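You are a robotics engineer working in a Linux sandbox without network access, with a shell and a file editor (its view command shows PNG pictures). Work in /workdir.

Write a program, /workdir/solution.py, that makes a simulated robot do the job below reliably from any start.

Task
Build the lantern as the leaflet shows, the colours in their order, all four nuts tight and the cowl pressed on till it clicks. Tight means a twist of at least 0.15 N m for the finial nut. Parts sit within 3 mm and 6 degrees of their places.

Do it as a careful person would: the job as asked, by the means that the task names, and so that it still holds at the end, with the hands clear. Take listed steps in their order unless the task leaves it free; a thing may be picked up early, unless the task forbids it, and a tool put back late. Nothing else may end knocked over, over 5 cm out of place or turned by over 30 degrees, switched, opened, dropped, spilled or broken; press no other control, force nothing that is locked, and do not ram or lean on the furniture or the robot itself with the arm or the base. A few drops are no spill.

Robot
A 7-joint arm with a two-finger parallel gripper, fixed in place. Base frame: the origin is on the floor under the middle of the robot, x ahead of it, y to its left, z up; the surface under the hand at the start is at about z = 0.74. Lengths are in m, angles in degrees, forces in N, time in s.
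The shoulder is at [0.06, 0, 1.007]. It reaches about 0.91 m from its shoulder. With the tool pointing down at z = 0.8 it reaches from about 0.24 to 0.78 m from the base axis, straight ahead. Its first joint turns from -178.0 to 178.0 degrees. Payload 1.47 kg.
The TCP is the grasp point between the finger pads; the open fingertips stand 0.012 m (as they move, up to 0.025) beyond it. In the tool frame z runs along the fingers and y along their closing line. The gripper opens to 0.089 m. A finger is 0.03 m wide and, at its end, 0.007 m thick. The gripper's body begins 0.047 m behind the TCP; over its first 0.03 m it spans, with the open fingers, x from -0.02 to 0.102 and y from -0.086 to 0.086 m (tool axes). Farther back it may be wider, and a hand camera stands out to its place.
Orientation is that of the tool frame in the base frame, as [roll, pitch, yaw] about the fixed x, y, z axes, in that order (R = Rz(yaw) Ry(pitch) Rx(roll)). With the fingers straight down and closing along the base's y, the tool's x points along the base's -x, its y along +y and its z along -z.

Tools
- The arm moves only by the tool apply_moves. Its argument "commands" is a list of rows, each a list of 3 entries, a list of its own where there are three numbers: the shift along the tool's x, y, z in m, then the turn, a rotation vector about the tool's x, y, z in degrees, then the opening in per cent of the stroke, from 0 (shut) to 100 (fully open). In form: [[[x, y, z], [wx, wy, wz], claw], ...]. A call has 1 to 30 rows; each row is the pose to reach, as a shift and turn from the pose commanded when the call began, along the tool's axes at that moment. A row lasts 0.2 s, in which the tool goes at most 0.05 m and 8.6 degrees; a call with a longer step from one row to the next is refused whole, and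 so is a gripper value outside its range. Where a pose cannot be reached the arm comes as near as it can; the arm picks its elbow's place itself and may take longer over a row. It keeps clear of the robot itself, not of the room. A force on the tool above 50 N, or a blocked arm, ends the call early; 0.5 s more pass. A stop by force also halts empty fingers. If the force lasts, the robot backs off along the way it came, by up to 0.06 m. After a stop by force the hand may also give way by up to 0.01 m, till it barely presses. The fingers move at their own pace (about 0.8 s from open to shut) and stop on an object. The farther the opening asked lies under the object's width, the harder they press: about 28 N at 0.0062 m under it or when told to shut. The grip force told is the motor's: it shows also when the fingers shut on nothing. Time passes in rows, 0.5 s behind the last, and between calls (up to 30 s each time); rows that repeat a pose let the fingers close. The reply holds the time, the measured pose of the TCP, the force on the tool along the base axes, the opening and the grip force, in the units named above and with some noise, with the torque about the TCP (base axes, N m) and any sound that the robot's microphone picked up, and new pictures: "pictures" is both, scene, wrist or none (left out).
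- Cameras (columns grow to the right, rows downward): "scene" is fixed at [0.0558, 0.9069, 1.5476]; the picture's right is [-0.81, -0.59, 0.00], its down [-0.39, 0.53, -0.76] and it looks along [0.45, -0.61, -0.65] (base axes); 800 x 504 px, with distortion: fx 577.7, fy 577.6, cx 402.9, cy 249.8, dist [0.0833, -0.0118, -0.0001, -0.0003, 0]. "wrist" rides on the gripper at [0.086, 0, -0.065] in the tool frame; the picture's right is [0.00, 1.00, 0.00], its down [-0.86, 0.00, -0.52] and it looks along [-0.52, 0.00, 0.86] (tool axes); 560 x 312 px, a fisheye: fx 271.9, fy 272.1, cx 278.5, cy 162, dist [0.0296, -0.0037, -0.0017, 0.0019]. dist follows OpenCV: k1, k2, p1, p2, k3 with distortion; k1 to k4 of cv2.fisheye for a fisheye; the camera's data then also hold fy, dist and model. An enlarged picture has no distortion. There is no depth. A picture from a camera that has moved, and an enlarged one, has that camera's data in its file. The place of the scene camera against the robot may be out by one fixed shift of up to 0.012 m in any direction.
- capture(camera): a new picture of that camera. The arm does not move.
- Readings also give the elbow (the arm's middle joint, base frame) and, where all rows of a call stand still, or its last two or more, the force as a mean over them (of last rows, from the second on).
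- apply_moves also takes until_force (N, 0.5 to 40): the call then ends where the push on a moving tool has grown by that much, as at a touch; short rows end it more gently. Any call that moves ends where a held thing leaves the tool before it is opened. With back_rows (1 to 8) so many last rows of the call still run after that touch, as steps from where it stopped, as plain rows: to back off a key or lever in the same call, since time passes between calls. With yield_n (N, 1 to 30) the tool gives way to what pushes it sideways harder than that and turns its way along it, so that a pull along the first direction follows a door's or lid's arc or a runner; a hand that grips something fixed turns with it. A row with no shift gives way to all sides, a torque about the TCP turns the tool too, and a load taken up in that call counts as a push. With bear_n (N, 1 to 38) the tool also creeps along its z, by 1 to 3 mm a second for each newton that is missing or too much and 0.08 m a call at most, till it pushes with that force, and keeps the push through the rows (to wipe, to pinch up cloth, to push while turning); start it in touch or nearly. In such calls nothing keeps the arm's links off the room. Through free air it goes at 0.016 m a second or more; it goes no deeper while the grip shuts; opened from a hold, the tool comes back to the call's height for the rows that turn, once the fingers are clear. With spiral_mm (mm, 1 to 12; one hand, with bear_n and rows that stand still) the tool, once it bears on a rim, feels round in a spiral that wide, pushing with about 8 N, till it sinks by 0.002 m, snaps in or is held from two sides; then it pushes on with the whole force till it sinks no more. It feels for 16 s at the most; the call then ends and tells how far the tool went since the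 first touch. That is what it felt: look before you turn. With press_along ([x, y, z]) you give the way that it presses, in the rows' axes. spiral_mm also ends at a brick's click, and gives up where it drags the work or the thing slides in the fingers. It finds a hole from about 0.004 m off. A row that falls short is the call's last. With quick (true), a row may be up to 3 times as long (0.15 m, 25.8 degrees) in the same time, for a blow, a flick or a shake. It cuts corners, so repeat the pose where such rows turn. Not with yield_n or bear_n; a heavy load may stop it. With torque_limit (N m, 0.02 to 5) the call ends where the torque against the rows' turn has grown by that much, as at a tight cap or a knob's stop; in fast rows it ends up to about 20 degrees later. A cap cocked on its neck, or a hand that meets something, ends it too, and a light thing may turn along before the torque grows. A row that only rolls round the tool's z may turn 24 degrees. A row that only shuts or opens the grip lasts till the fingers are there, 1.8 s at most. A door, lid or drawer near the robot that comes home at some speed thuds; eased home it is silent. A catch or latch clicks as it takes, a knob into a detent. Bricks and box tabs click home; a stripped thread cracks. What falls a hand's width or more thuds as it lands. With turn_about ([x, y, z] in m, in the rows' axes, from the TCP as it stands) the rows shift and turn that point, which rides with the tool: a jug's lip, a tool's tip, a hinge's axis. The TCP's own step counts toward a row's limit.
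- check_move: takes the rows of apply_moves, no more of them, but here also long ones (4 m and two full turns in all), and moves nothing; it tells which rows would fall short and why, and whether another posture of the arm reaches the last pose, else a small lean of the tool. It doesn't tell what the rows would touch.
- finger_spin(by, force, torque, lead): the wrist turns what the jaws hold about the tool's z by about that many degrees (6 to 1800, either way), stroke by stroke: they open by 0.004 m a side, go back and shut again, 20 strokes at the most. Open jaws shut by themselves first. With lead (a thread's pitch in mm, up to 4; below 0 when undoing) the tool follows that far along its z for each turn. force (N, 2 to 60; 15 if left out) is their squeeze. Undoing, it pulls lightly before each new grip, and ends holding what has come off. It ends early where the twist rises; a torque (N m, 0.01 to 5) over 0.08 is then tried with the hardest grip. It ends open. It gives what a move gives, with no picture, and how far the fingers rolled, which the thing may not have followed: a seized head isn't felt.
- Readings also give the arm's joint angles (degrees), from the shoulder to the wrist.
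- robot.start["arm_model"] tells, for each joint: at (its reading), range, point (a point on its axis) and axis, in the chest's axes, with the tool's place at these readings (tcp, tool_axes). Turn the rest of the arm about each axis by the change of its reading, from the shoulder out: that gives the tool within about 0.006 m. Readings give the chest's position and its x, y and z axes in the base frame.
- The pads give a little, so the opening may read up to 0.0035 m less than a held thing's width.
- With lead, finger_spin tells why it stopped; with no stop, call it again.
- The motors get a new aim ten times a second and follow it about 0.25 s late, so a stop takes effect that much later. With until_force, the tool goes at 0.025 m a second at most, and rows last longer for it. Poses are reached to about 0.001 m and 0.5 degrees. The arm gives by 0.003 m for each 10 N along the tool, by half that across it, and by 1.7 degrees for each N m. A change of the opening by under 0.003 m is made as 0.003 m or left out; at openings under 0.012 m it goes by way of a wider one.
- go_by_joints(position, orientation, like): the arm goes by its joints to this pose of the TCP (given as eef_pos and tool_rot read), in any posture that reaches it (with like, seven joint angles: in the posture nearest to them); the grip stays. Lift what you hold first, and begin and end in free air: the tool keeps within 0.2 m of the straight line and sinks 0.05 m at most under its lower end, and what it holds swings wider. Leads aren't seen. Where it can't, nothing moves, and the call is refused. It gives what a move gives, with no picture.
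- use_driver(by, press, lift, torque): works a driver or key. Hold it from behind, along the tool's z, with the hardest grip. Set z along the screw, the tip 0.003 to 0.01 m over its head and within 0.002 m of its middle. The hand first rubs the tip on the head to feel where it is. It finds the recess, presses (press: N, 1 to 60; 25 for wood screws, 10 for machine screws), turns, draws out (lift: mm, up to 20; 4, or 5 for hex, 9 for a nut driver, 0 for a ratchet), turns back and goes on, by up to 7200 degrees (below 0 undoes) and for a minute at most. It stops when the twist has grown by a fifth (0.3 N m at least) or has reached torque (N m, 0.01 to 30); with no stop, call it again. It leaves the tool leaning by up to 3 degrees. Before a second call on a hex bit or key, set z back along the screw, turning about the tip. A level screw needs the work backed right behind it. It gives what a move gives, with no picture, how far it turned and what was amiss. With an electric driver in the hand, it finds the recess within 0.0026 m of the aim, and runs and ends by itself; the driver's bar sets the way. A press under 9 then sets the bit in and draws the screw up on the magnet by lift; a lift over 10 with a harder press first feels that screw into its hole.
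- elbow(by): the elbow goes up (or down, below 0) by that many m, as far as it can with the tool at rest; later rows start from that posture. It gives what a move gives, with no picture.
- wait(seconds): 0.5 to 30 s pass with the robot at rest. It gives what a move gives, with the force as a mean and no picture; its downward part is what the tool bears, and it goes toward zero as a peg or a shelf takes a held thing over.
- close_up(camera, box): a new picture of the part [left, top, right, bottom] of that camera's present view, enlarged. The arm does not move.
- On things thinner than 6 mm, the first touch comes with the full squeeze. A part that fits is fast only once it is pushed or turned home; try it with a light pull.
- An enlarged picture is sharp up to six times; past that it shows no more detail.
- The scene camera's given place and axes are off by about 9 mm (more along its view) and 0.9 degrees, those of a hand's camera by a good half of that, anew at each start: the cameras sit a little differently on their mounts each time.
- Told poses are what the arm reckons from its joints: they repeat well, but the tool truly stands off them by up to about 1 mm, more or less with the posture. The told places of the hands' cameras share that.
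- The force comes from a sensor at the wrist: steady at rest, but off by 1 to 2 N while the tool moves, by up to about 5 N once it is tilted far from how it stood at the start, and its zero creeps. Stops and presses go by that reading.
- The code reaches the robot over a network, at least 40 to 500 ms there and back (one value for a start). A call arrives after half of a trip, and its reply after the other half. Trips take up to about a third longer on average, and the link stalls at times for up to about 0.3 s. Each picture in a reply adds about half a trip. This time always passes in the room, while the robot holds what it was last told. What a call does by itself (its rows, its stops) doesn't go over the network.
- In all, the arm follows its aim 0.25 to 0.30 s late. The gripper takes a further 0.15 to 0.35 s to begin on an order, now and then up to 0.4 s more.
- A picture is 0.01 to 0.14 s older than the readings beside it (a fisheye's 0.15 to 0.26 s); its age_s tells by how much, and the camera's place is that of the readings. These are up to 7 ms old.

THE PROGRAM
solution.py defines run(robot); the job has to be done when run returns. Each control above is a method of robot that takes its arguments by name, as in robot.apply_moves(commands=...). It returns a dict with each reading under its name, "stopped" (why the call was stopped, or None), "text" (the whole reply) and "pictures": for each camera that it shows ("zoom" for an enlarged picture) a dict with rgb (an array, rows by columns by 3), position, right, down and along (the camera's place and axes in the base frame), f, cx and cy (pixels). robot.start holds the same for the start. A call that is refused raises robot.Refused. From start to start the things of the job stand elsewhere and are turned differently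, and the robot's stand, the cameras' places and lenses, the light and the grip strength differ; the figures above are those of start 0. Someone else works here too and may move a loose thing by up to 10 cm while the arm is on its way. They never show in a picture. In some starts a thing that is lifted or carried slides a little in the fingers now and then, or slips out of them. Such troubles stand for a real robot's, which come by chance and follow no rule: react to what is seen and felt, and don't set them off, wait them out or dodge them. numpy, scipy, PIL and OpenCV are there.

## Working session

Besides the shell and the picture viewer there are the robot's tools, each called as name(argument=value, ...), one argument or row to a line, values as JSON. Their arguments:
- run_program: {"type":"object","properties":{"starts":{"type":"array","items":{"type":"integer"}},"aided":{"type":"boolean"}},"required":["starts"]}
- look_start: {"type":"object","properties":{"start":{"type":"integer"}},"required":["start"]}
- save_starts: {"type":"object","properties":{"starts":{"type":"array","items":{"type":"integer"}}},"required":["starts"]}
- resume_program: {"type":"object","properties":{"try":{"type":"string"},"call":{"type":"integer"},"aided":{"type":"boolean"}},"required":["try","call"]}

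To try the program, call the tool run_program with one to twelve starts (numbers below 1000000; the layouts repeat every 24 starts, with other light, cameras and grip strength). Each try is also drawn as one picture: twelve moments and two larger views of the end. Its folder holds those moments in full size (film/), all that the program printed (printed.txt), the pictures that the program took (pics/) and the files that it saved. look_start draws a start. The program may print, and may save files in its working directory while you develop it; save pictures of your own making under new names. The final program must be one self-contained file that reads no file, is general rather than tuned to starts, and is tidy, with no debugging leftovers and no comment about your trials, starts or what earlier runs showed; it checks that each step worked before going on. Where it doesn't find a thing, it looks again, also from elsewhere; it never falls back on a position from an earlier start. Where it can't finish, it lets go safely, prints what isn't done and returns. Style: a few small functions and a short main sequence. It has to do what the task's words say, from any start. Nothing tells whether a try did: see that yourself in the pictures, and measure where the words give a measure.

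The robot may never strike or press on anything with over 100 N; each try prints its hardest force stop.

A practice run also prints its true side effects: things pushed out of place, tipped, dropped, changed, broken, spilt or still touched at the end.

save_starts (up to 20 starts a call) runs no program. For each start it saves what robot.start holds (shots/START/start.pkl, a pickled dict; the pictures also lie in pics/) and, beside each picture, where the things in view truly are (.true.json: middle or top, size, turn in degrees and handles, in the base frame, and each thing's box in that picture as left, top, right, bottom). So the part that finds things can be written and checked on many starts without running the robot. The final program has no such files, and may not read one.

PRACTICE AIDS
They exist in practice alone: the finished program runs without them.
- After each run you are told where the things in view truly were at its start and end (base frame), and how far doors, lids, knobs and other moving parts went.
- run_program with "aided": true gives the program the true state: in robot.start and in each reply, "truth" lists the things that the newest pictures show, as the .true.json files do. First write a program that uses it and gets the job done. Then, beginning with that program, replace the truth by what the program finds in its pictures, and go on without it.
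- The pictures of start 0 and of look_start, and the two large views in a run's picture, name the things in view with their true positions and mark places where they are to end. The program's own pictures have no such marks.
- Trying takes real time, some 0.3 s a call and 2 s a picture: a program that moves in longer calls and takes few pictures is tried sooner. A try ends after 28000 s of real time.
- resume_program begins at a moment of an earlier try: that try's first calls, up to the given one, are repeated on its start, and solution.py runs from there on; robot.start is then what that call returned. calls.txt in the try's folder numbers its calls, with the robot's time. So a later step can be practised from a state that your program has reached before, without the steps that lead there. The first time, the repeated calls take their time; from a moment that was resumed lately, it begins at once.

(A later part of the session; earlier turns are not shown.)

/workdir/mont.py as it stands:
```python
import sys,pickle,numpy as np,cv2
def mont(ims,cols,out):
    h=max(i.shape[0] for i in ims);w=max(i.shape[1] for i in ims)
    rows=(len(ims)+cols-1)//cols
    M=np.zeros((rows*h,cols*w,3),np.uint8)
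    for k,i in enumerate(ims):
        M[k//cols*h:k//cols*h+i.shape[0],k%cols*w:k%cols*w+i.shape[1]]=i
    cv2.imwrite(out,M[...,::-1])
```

```bash
cd /workdir; ls -R runs/003_start6; cat runs/003_start6/calls.txt; head -c 5000 runs/003_start6/printed.txt
```

```text
runs/003_start6:
calls.txt
film
film.png
pics
printed.txt
solution.py

runs/003_start6/film:
00_0s.png
01_0s.png
02_0s.png
03_0s.png
04_0s.png
05_0s.png
06_4s.png
07_4s.png
08_4s.png
09_4s.png
10_4s.png
11_4s.png

runs/003_start6/pics:
000_scene.json
000_scene.png
000_wrist.json
000_wrist.png
001_zoom.json
001_zoom.png
002_zoom.json
002_zoom.png
003_zoom.json
003_zoom.png
004_zoom.json
004_zoom.png
005_zoom.json
005_zoom.png
006_zoom.json
006_zoom.png
007_zoom.json
007_zoom.png
008_zoom.json
008_zoom.png
009_zoom.json
009_zoom.png
010_zoom.json
010_zoom.png
1 0.1 s close_up
2 0.5 s close_up
3 0.8 s close_up
4 1.2 s close_up
5 1.6 s close_up
6 1.9 s close_up
7 2.2 s close_up
8 2.6 s close_up
9 3.0 s close_up
10 3.3 s close_up
dict_keys(['stopped', 'text', 't', 'eef_pos', 'tool_rot', 'wrist_force', 'torque', 'width', 'finger_force', 'joint angles', 'elbow', 'chest position', 'chest axes', 'truth', 'pictures', 'arm_model'])
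[{'name': 'candle socket', 'centre': [0.425, -0.143, 0.75], 'size': [0.045, 0.045, 0.02], 'yaw': 89.0, 'tilt': 0, 'foot_top_z': [0.74, 0.76]}, {'name': 'votive candle', 'centre': [0.338, 0.088, 0.767], 'size': [0.037, 0.037, 0.054], 'yaw': 63.0, 'tilt': 0, 'foot_top_z': [0.74, 0.794]}, {'name': 'corner post', 'centre': [0.588, -0.039, 0.818], 'size': [0.02, 0.02, 0.105], 'yaw': -98.0, 'tilt': 0, 'foot_top_z': [0.765, 0.87]}, {'name': 'blue pane', 'centre': [0.49, 0.289, 0.802], 'size': [0.083, 0.004, 0.1], 'yaw': -101.0, 'tilt': 0, 'foot_top_z': [0.752, 0.852]}, {'name': 'corner post', 'centre': [0.579, -0.099, 0.818], 'size': [0.02, 0.02, 0.105], 'yaw': -98.0, 'tilt': 0, 'foot_top_z': [0.765, 0.87]}, {'name': 'yellow pane', 'centre': [0.392, 0.309, 0.802], 'size': [0.083, 0.004, 0.1], 'yaw': -101.0, 'tilt': 0, 'foot_top_z': [0.752, 0.852]}, {'name': 'corner post', 'centre': [0.571, -0.158, 0.818], 'size': [0.02, 0.02, 0.105], 'yaw': -98.0, 'tilt': 0, 'foot_top_z': [0.765, 0.87]}, {'name': 'red pane', 'centre': [0.539, 0.279, 0.802], 'size': [0.083, 0.004, 0.1], 'yaw': -101.0, 'tilt': 0, 'foot_top_z': [0.752, 0.852]}, {'name': 'corner post', 'centre': [0.562, -0.217, 0.818], 'size': [0.02, 0.02, 0.105], 'yaw': -98.0, 'tilt': 0, 'foot_top_z': [0.765, 0.87]}, {'name': 'green pane', 'centre': [0.441, 0.299, 0.802], 'size': [0.083, 0.004, 0.1], 'yaw': -101.0, 'tilt': 0, 'foot_top_z': [0.752, 0.852]}, {'name': 'lantern roof', 'centre': [0.488, 0.477, 0.766], 'size': [0.14, 0.14, 0.052], 'yaw': -69.0, 'tilt': 0, 'foot_top_z': [0.74, 0.792], 'handles': [[0.488, 0.477, 0.777]]}, {'name': 'finial nut', 'centre': [0.382, 0.186, 0.749], 'size': [0.025, 0.025, 0.019], 'yaw': 70.0, 'tilt': 0, 'foot_top_z': [0.74, 0.759]}, {'name': 'finial nut', 'centre': [0.389, 0.018, 0.749], 'size':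 [0.025, 0.025, 0.019], 'yaw': -5.0, 'tilt': 0, 'foot_top_z': [0.74, 0.759]}, {'name': 'finial nut', 'centre': [0.727, 0.115, 0.749], 'size': [0.025, 0.025, 0.019], 'yaw': 124.0, 'tilt': 0, 'foot_top_z': [0.74, 0.759]}, {'name': 'finial nut', 'centre': [0.362, -0.201, 0.749], 'size': [0.025, 0.025, 0.019], 'yaw': -17.0, 'tilt': 0, 'foot_top_z': [0.74, 0.759]}, {'name': 'chimney cowl', 'centre': [0.375, -0.041, 0.753], 'size': [0.042, 0.042, 0.027], 'yaw': 36.0, 'tilt': 0, 'foot_top_z': [0.74, 0.767]}]
1.69 times; it has an f, cx and cy of its own
{'position': array([-0.1257,  0.7269,  1.4196]), 'right': array([-0.5826, -0.8128,  0.    ]), 'down': array([-0.4604,  0.33  , -0.8241]), 'along': array([ 0.6698, -0.4801, -0.5665]), 'f': 1132.5, 'cx': 678.2, 'cy': 269.0, 'age_s': 0.075, 'rgb': (506, 800, 3)}
3.65 times; it has an f, cx and cy of its own
{'position': array([-0.1257,  0.7269,  1.4196]), 'right': array([-0.5826, -0.8128,  0.    ]), 'down': array([-0.4604,  0.33  , -0.8241]), 'along': array([ 0.6698, -0.4801, -0.5665]), 'f': 2438.4, 'cx': 1460.3, 'cy': 360.1, 'age_s': 0.092, 'rgb': (506, 800, 3)}
3.63 times; it has an f, cx and cy of its own
{'position': array([-0.1257,  0.7269,  1.4196]), 'right': array([-0.5826, -0.8128,  0.    ]), 'down': array([-0.4604,  0.33  , -0.8241]), 'along': array([ 0.6698, -0.4801, -0.5665]), 'f': 2428.6, 'cx': 1074.4, 'cy': 504.6, 'age_s': 0.108, 'rgb': (506, 800, 3)}
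3.64 times; it has an f, cx and cy of its own
{'position': array([-0.1257,  0.7269,  1.4196]), 'right': array([-0.5826, -0.8128,  0.    ]), 'down': array([-0.4604,  0.33  , -0.8241]), 'along': array([ 0.6698, -0.4801, -0.5665]), 'f': 2432.7, 'cx': 1322.5, 'cy': 71.6, 'age_s': 0.124, 'rgb': (506, 800, 3)}
3.62 times; it has an f, cx and cy of its own
{'position': array([-0.1257,  0.7269,  1.4196]), 'right': array([-0.5826, -0.8128,  0.    ]), 'down': array([-0.4604,  0.33  , -0.8241]), 'along': array([ 0.6698, -0.4801, -0.5665]), 'f': 2418.8, 'cx': 948.0, 'cy': 252.0, 'age_s': 0.073, 'rgb': (506, 800, 3)}
3.37 times; it has an f, cx and cy of its own
{'position': array([-0.1257,  0.7269,  1.4196]), 'right': array([-0.5826, -0.8128,  0.    ]), 'down': array([-0.4604,  0.33  , -0.8241]), 'along': array([ 0.6698, -0.4801, -0.5665]), 'f': 2257.1, 'cx': 90.6, 'cy': 201.6, 'age_s': 0.089, 'rgb': (506, 800, 3)}
4.23 times; it has an f, cx and cy of its own
{'position': array([-0.1257,  0.7269,  1.4196]), 'right': array([-0.5826, -0.8128,  0.    ]), 'down': array([-0.4604,  0.33  , -0.8241]), 'along': array([ 0.6698, -0.4801, -0.5665]), 'f': 2827.0, 'cx': -259.1, 'cy': 462.5, 'age_s': 0.105, 'rgb': (506, 800, 3)}
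3.17 times; it has an f, cx and cy of its own
{'position': array([-0.1257,  0.7269,  1.4196]), 'right': array([-0.5826, -0.8128,  0.    ]), 'down': array([-0.4604,  0.33  , -0.8241]), 'along': array([ 0.6698, -0.4801, -0.5665]), 'f': 2122.1, 'cx': 361.5, 'cy': -0.6, 'age_s': 0.064, 'rgb': (506, 800, 3)}
3.92 times; it has an f, cx and cy of its 
```

View /workdir/runs/003_start6/pics/001_zoom.png

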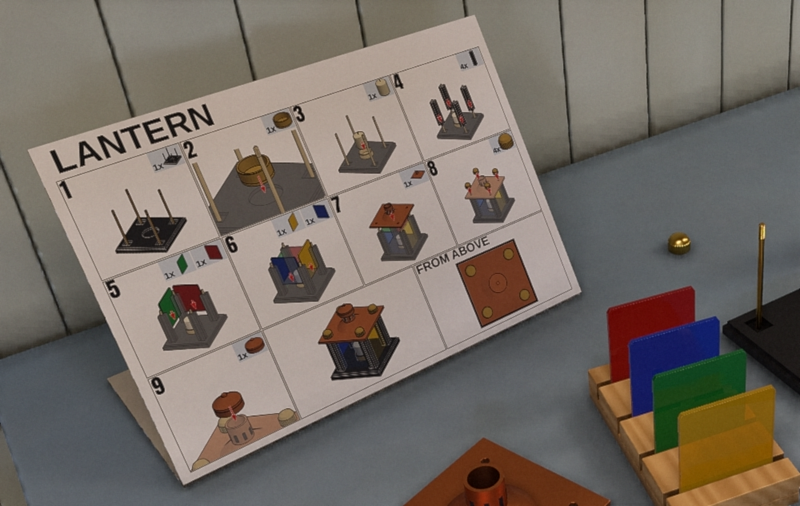

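```bash
cd /workdir; python3 -c "
from mont import *
L=[cv2.imread(f'runs/003_start6/pics/{i:03d}_zoom.png')[...,::-1] for i in range(2,11)]
mont(L[:4],2,'v/m1.png');mont(L[4:],2,'v/m2.png')"
```

```text
(no output)
```

View /workdir/v/m1.png

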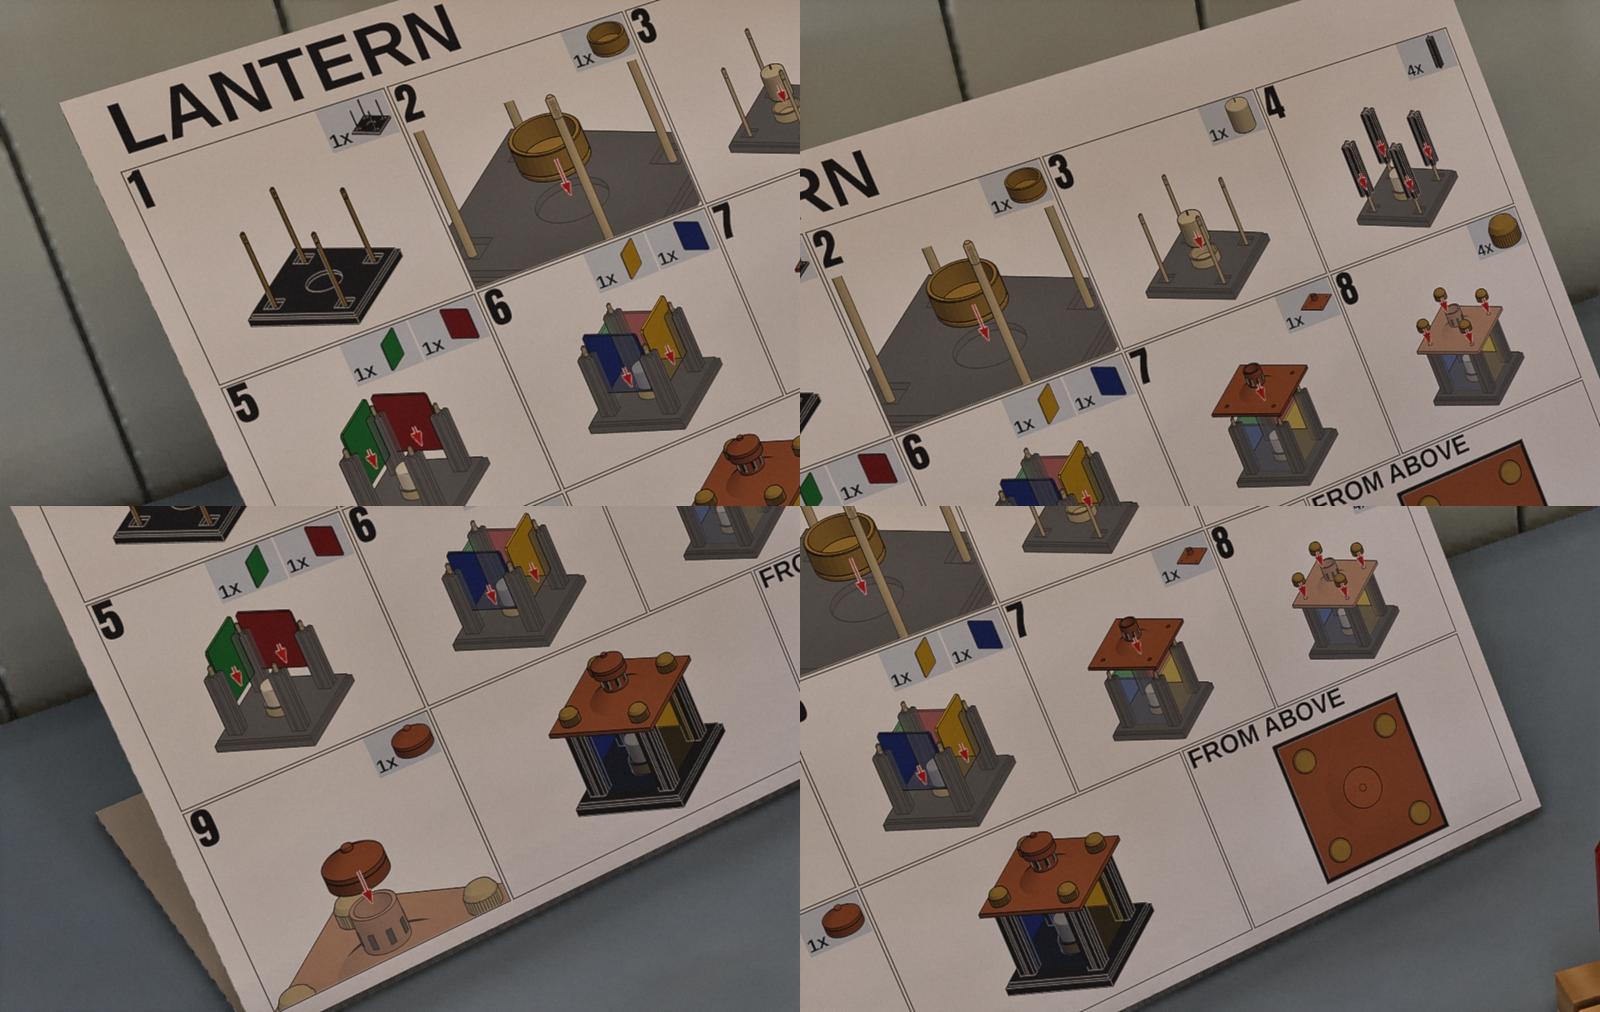

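View /workdir/v/m2.png

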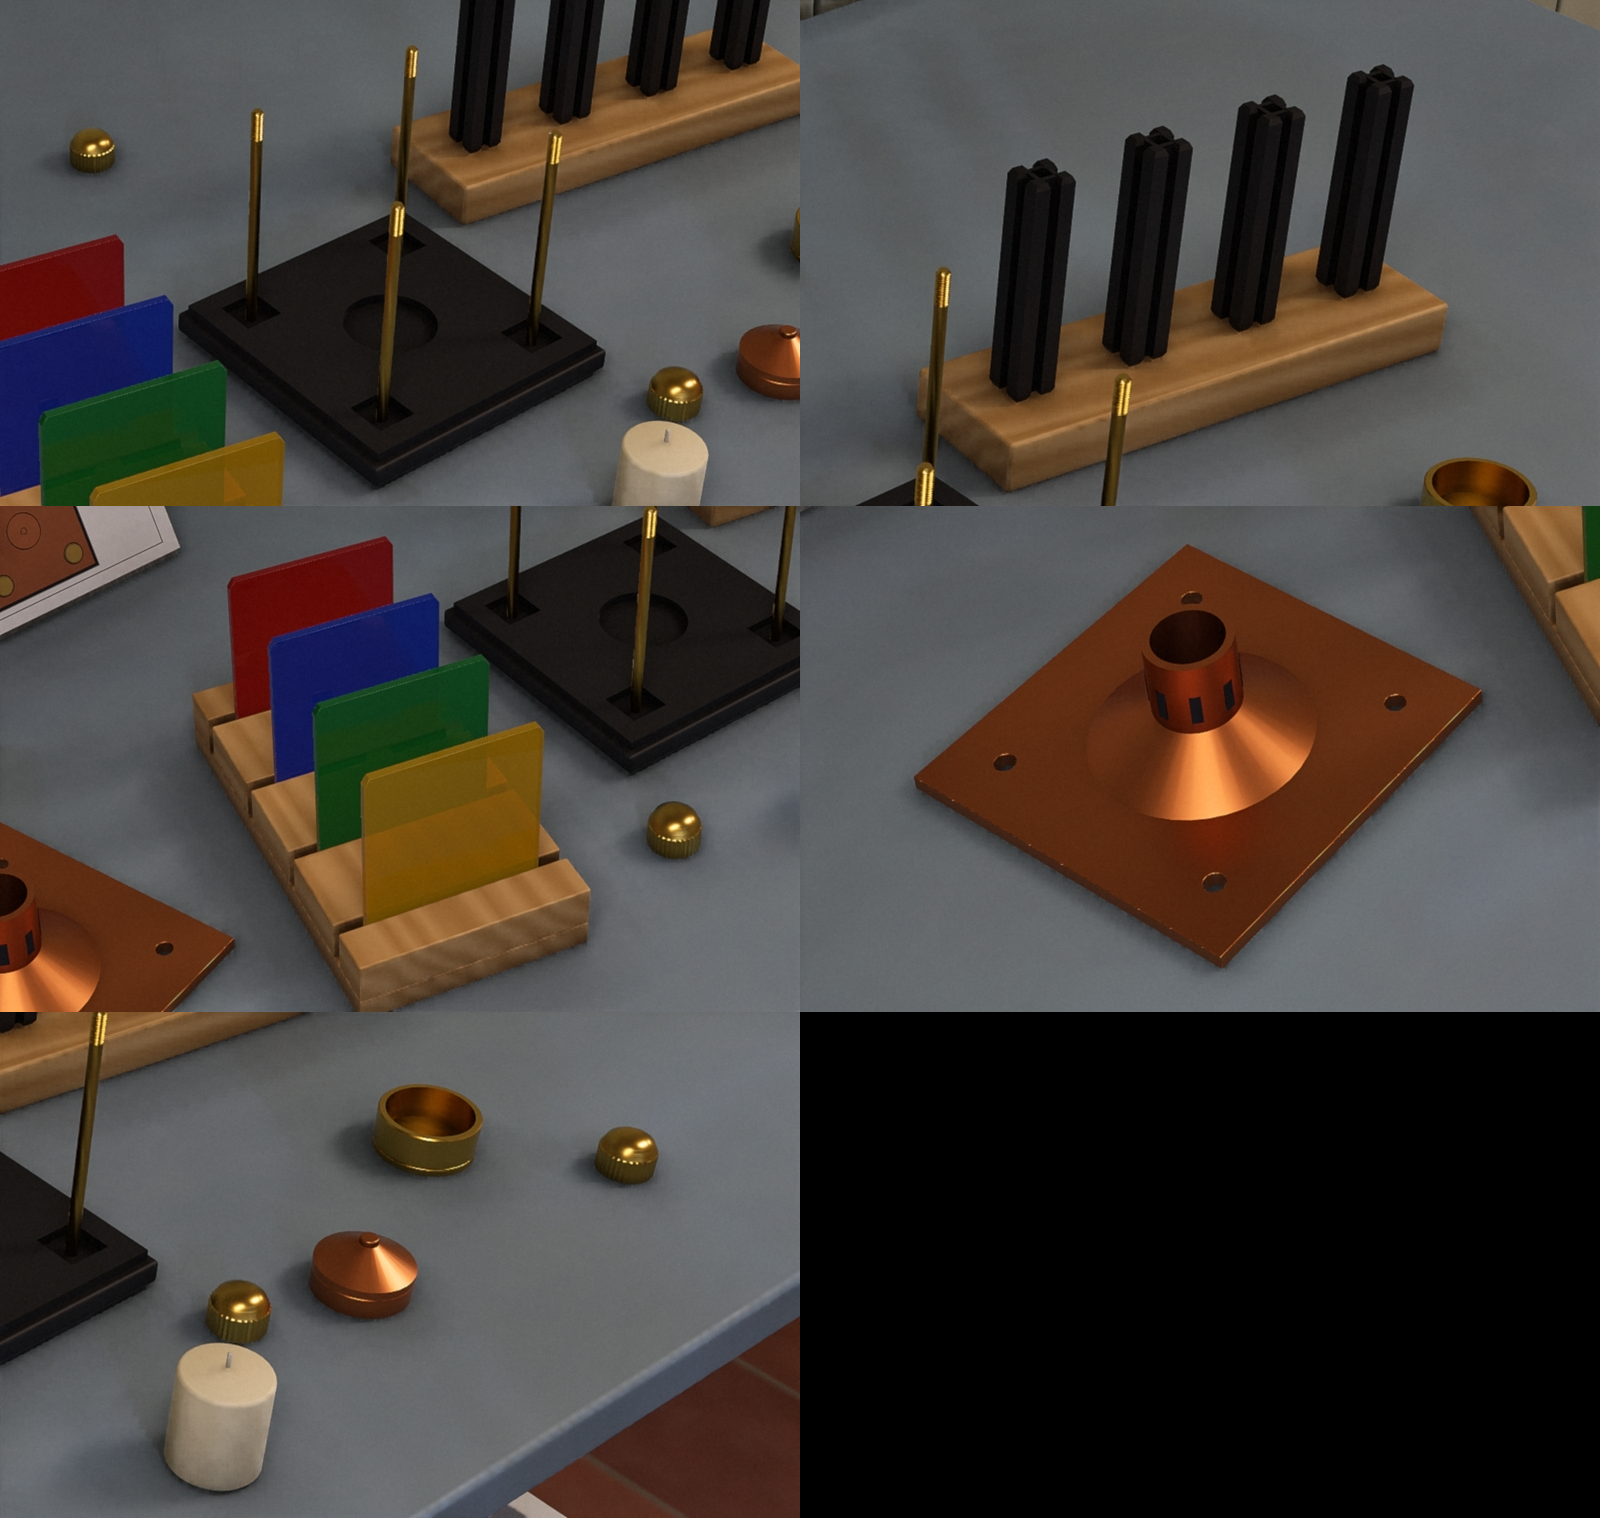

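View /workdir/runs/003_start6/film.png

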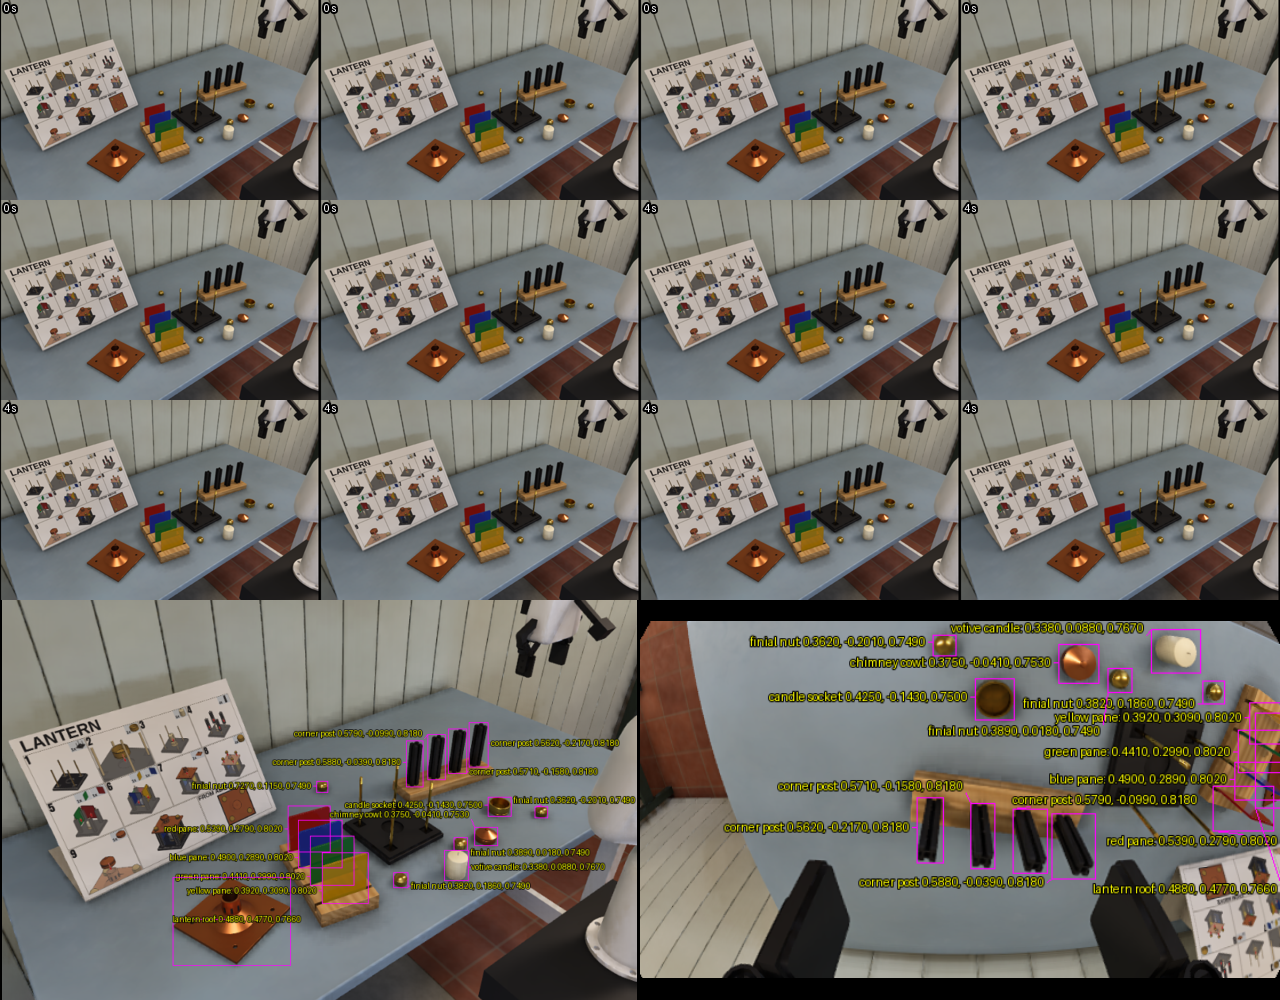

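```bash
cd /workdir; cat > truth.py <<'E'
import json,pickle,numpy as np
def truth(i):
    T={}
    for c in ('scene','wrist'):
        for t in json.load(open(f'shots/{i}/pics/000_{c}.true.json'))['things']:
            T[(t['name'],tuple(t['centre']))]=t
    return list(T.values())
def start(i): return pickle.load(open(f'shots/{i}/start.pkl','rb'))
E
python3 -c "
from truth import *
for i in range(40):
    T=truth(i)
    g=lambda n:[t for t in T if n in t['name']]
    f=lambda L:' '.join('(%.2f,%.2f)'%tuple(t['centre'][:2]) for t in L)
    P=sorted(g('pane'),key=lambda t:t['centre'][0])
    Q=sorted(g('post'),key=lambda t:t['centre'][1])
    print(i,len(T),'z',g('socket')[0]['foot_top_z'][0],''.join(t['name'][0] for t in P),f([P[0],P[-1]]),P[0]['yaw'],'post',f([Q[0],Q[-1]]),Q[0]['yaw'],'roof',f(g('roof')),'so',f(g('socket')),'ca',f(g('votive')),'co',f(g('cowl')),'n',f(g('nut')))
print({(t['name'],tuple(t['size'])) for i in range(40) for t in truth(i)})
"
python3 -c "
from mont import *
S=[pickle.load(open(f'shots/{i}/start.pkl','rb')) for i in range(40)]
mont([s['pictures']['scene']['rgb'] for s in S[12:18]],2,'v/m1.png')
mont([s['pictures']['scene']['rgb'] for s in S[18:24]],2,'v/m2.png')
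"
```

```text
0 16 z 0.74 ygbr (0.50,0.32) (0.65,0.34) -81.0 post (0.78,-0.12) (0.77,0.06) -87.0 roof (0.58,0.55) so (0.41,0.31) ca (0.43,-0.07) co (0.42,0.13) n (0.36,0.16) (0.37,-0.18) (0.59,-0.02) (0.51,-0.03)
1 16 z 0.74 ygbr (0.35,0.52) (0.50,0.52) -87.0 post (0.58,-0.04) (0.59,0.14) -91.0 roof (0.50,0.71) so (0.68,0.11) ca (0.55,-0.14) co (0.38,0.22) n (0.62,0.43) (0.65,0.34) (0.63,0.28) (0.74,-0.08)
2 16 z 0.74 ygbr (0.42,0.39) (0.57,0.42) -77.0 post (0.62,-0.11) (0.60,0.07) -85.0 roof (0.70,0.57) so (0.39,0.27) ca (0.39,0.13) co (0.48,-0.08) n (0.72,0.18) (0.45,0.06) (0.62,-0.19) (0.49,-0.17)
3 16 z 0.74 ygbr (0.34,0.32) (0.48,0.36) -73.0 post (0.61,-0.19) (0.63,-0.01) -96.0 roof (0.59,0.58) so (0.68,0.09) ca (0.44,-0.32) co (0.43,-0.16) n (0.33,0.06) (0.47,-0.01) (0.49,-0.20) (0.39,-0.06)
4 16 z 0.74 ygbr (0.44,0.30) (0.59,0.27) -104.0 post (0.73,-0.28) (0.67,-0.12) -68.0 roof (0.63,0.46) so (0.75,0.09) ca (0.46,-0.24) co (0.54,-0.30) n (0.54,-0.06) (0.61,-0.04) (0.51,-0.37) (0.45,-0.02)
5 16 z 0.74 ygbr (0.46,0.46) (0.60,0.48) -80.0 post (0.67,-0.04) (0.65,0.14) -83.0 roof (0.47,0.69) so (0.45,0.18) ca (0.69,-0.12) co (0.56,0.04) n (0.37,0.29) (0.37,-0.15) (0.57,0.14) (0.43,0.27)
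6 16 z 0.74 ygbr (0.39,0.31) (0.54,0.28) -101.0 post (0.56,-0.22) (0.59,-0.04) -98.0 roof (0.49,0.48) so (0.42,-0.14) ca (0.34,0.09) co (0.38,-0.04) n (0.38,0.19) (0.39,0.02) (0.73,0.12) (0.36,-0.20)
7 16 z 0.74 ygbr (0.41,0.40) (0.55,0.36) -103.0 post (0.63,-0.16) (0.63,0.02) -89.0 roof (0.54,0.61) so (0.49,0.03) ca (0.78,0.02) co (0.41,0.25) n (0.71,0.21) (0.42,-0.10) (0.78,-0.12) (0.69,0.10)
8 16 z 0.74 ygbr (0.41,0.43) (0.55,0.49) -67.0 post (0.62,-0.10) (0.66,0.07) -102.0 roof (0.49,0.64) so (0.42,-0.14) ca (0.47,0.10) co (0.42,0.28) n (0.43,0.17) (0.45,-0.06) (0.75,0.20) (0.53,-0.08)
9 16 z 0.74 ygbr (0.47,0.30) (0.62,0.30) -91.0 post (0.61,-0.18) (0.61,0.00) -91.0 roof (0.62,0.47) so (0.36,0.17) ca (0.73,-0.07) co (0.42,-0.03) n (0.45,-0.19) (0.43,0.10) (0.73,-0.14) (0.68,0.12)
10 16 z 0.74 ygbr (0.45,0.42) (0.60,0.44) -82.0 post (0.65,-0.15) (0.65,0.03) -89.0 roof (0.47,0.65) so (0.42,0.09) ca (0.55,-0.14) co (0.50,-0.07) n (0.57,0.14) (0.76,0.01) (0.40,0.22) (0.77,0.23)
11 16 z 0.74 ygbr (0.48,0.40) (0.63,0.40) -88.0 post (0.66,-0.11) (0.70,0.07) -102.0 roof (0.58,0.59) so (0.45,0.05) ca (0.44,0.11) co (0.64,-0.21) n (0.40,-0.02) (0.42,-0.19) (0.57,0.09) (0.66,0.17)
12 16 z 0.74 ygbr (0.55,0.40) (0.69,0.40) -90.0 post (0.77,-0.15) (0.73,0.03) -78.0 roof (0.61,0.60) so (0.54,0.04) ca (0.62,0.02) co (0.59,-0.22) n (0.49,0.27) (0.54,0.29) (0.61,-0.09) (0.71,-0.24)
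13 16 z 0.74 ygbr (0.39,0.41) (0.54,0.44) -78.0 post (0.71,-0.10) (0.69,0.08) -83.0 roof (0.59,0.61) so (0.36,0.31) ca (0.29,0.04) co (0.37,0.04) n (0.51,0.09) (0.65,0.18) (0.37,0.11) (0.49,-0.03)
14 16 z 0.74 ygbr (0.38,0.42) (0.53,0.43) -87.0 post (0.69,-0.05) (0.69,0.13) -89.0 roof (0.48,0.66) so (0.33,0.31) ca (0.33,0.22) co (0.42,-0.09) n (0.62,-0.09) (0.53,-0.15) (0.51,-0.06) (0.43,0.05)
15 16 z 0.74 ygbr (0.54,0.41) (0.69,0.43) -81.0 post (0.63,-0.14) (0.64,0.04) -93.0 roof (0.57,0.60) so (0.41,0.04) ca (0.54,-0.25) co (0.46,-0.09) n (0.80,-0.11) (0.69,0.19) (0.52,-0.02) (0.65,-0.21)
16 16 z 0.74 ygbr (0.54,0.34) (0.69,0.32) -100.0 post (0.67,-0.27) (0.67,-0.09) -89.0 roof (0.52,0.51) so (0.72,0.05) ca (0.41,-0.37) co (0.54,-0.18) n (0.55,-0.10) (0.59,-0.05) (0.42,0.17) (0.76,-0.33)
17 16 z 0.74 ygbr (0.37,0.44) (0.52,0.46) -81.0 post (0.62,-0.05) (0.69,0.12) -113.0 roof (0.54,0.68) so (0.41,-0.06) ca (0.42,0.21) co (0.53,-0.13) n (0.68,0.24) (0.37,0.28) (0.45,-0.20) (0.73,-0.19)
18 16 z 0.74 ygbr (0.57,0.41) (0.72,0.38) -103.0 post (0.64,-0.14) (0.64,0.04) -89.0 roof (0.59,0.59) so (0.41,0.15) ca (0.44,-0.27) co (0.45,-0.12) n (0.67,0.13) (0.50,0.04) (0.42,-0.06) (0.75,-0.08)
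19 16 z 0.74 ygbr (0.41,0.41) (0.56,0.45) -76.0 post (0.58,-0.06) (0.61,0.11) -102.0 roof (0.49,0.63) so (0.36,0.28) ca (0.41,0.04) co (0.44,-0.14) n (0.31,-0.03) (0.62,0.19) (0.53,-0.18) (0.69,-0.20)
20 16 z 0.74 ygbr (0.53,0.30) (0.68,0.32) -85.0 post (0.64,-0.24) (0.61,-0.06) -82.0 roof (0.64,0.53) so (0.83,-0.07) ca (0.47,0.04) co (0.44,-0.34) n (0.74,0.14) (0.47,-0.07) (0.53,-0.10) (0.51,-0.35)
21 16 z 0.74 ygbr (-0.00,0.50) (0.02,0.64) -9.0 post (0.43,0.55) (0.61,0.57) 6.0 roof (-0.21,0.51) so (0.20,0.70) ca (0.46,0.43) co (0.24,0.36) n (0.48,0.69) (0.39,0.38) (0.32,0.42) (0.53,0.34)
22 16 z 0.74 ygbr (0.55,0.34) (0.70,0.30) -103.0 post (0.78,-0.15) (0.76,0.03) -86.0 roof (0.69,0.54) so (0.44,0.02) ca (0.46,0.14) co (0.66,-0.12) n (0.48,-0.13) (0.55,0.02) (0.64,-0.20) (0.55,-0.27)
23 16 z 0.74 ygbr (0.55,0.31) (0.69,0.32) -85.0 post (0.68,-0.12) (0.69,0.06) -92.0 roof (0.45,0.52) so (0.38,0.05) ca (0.39,-0.06) co (0.54,-0.11) n (0.42,0.13) (0.36,0.14) (0.60,-0.29) (0.56,0.02)
24 16 z 0.74 ygbr (0.50,0.32) (0.65,0.34) -81.0 post (0.78,-0.12) (0.77,0.06) -87.0 roof (0.58,0.55) so (0.41,0.31) ca (0.43,-0.07) co (0.42,0.13) n (0.36,0.16) (0.37,-0.18) (0.59,-0.02) (0.51,-0.03)
25 16 z 0.74 ygbr (0.35,0.52) (0.50,0.52) -87.0 post (0.58,-0.04) (0.59,0.14) -91.0 roof (0.50,0.71) so (0.68,0.11) ca (0.55,-0.14) co (0.38,0.22) n (0.62,0.43) (0.65,0.34) (0.63,0.28) (0.74,-0.08)
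26 16 z 0.74 ygbr (0.42,0.39) (0.57,0.42) -77.0 post (0.62,-0.11) (0.60,0.07) -85.0 roof (0.70,0.57) so (0.39,0.27) ca (0.39,0.13) co (0.48,-0.08) n (0.72,0.18) (0.45,0.06) (0.62,-0.19) (0.49,-0.17)
27 16 z 0.74 ygbr (0.34,0.32) (0.48,0.36) -73.0 post (0.61,-0.19) (0.63,-0.01) -96.0 roof (0.59,0.58) so (0.68,0.09) ca (0.44,-0.32) co (0.43,-0.16) n (0.33,0.06) (0.47,-0.01) (0.49,-0.20) (0.39,-0.06)
28 16 z 0.74 ygbr (0.44,0.30) (0.59,0.27) -104.0 post (0.73,-0.28) (0.67,-0.12) -68.0 roof (0.63,0.46) so (0.75,0.09) ca (0.46,-0.24) co (0.54,-0.30) n (0.54,-0.06) (0.61,-0.04) (0.51,-0.37) (0.45,-0.02)
29 16 z 0.74 ygbr (0.46,0.46) (0.60,0.48) -80.0 post (0.67,-0.04) (0.65,0.14) -83.0 roof (0.47,0.69) so (0.45,0.18) ca (0.69,-0.12) co (0.56,0.04) n (0.37,0.29) (0.37,-0.15) (0.57,0.14) (0.43,0.27)
30 16 z 0.74 ygbr (0.39,0.31) (0.54,0.28) -101.0 post (0.56,-0.22) (0.59,-0.04) -98.0 roof (0.49,0.48) so (0.42,-0.14) ca (0.34,0.09) co (0.38,-0.04) n (0.38,0.19) (0.39,0.02) (0.73,0.12) (0.36,-0.20)
31 16 z 0.74 ygbr (0.41,0.40) (0.55,0.36) -103.0 post (0.63,-0.16) (0.63,0.02) -89.0 roof (0.54,0.61) so (0.49,0.03) ca (0.78,0.02) co (0.41,0.25) n (0.71,0.21) (0.42,-0.10) (0.78,-0.12) (0.69,0.10)
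32 16 z 0.74 ygbr (0.41,0.43) (0.55,0.49) -67.0 post (0.62,-0.10) (0.66,0.07) -102.0 roof (0.49,0.64) so (0.42,-0.14) ca (0.47,0.10) co (0.42,0.28) n (0.43,0.17) (0.45,-0.06) (0.75,0.20) (0.53,-0.08)
33 16 z 0.74 ygbr (0.47,0.30) (0.62,0.30) -91.0 post (0.61,-0.18) (0.61,0.00) -91.0 roof (0.62,0.47) so (0.36,0.17) ca (0.73,-0.07) co (0.42,-0.03) n (0.45,-0.19) (0.43,0.10) (0.73,-0.14) (0.68,0.12)
34 16 z 0.74 ygbr (0.45,0.42) (0.60,0.44) -82.0 post (0.65,-0.15) (0.65,0.03) -89.0 roof (0.47,0.65) so (0.42,0.09) ca (0.55,-0.14) co (0.50,-0.07) n (0.57,0.14) (0.76,0.01) (0.40,0.22) (0.77,0.23)
35 16 z 0.74 ygbr (0.48,0.40) (0.63,0.40) -88.0 post (0.66,-0.11) (0.70,0.07) -102.0 roof (0.58,0.59) so (0.45,0.05) ca (0.44,0.11) co (0.64,-0.21) n (0.40,-0.02) (0.42,-0.19) (0.57,0.09) (0.66,0.17)
36 16 z 0.74 ygbr (0.55,0.40) (0.69,0.40) -90.0 post (0.77,-0.15) (0.73,0.03) -78.0 roof (0.61,0.60) so (0.54,0.04) ca (0.62,0.02) co (0.59,-0.22) n (0.49,0.27) (0.54,0.29) (0.61,-0.09) (0.71,-0.24)
37 16 z 0.74 ygbr (0.39,0.41) (0.54,0.44) -78.0 post (0.71,-0.10) (0.69,0.08) -83.0 roof (0.59,0.61) so (0.36,0.31) ca (0.29,0.04) co (0.37,0.04) n (0.51,0.09) (0.65,0.18) (0.37,0.11) (0.49,-0.03)
38 16 z 0.74 ygbr (0.38,0.42) (0.53,0.43) -87.0 post (0.69,-0.05) (0.69,0.13) -89.0 roof (0.48,0.66) so (0.33,0.31) ca (0.33,0.22) co (0.42,-0.09) n (0.62,-0.09) (0.53,-0.15) (0.51,-0.06) (0.43,0.05)
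39 16 z 0.74 ygbr (0.54,0.41) (0.69,0.43) -81.0 post (0.63,-0.14) (0.64,0.04) -93.0 roof (0.57,0.60) so (0.41,0.04) ca (0.54,-0.25) co (0.46,-0.09) n (0.80,-0.11) (0.69,0.19) (0.52,-0.02) (0.65,-0.21)
{('green pane', (0.083, 0.004, 0.1)), ('lantern roof', (0.14, 0.14, 0.052)), ('yellow pane', (0.083, 0.004, 0.1)), ('candle socket', (0.045, 0.045, 0.02)), ('finial nut', (0.025, 0.025, 0.019)), ('votive candle', (0.037, 0.037, 0.054)), ('red pane', (0.083, 0.004, 0.1)), ('blue pane', (0.083, 0.004, 0.1)), ('chimney cowl', (0.042, 0.042, 0.027)), ('corner post', (0.02, 0.02, 0.105))}
```

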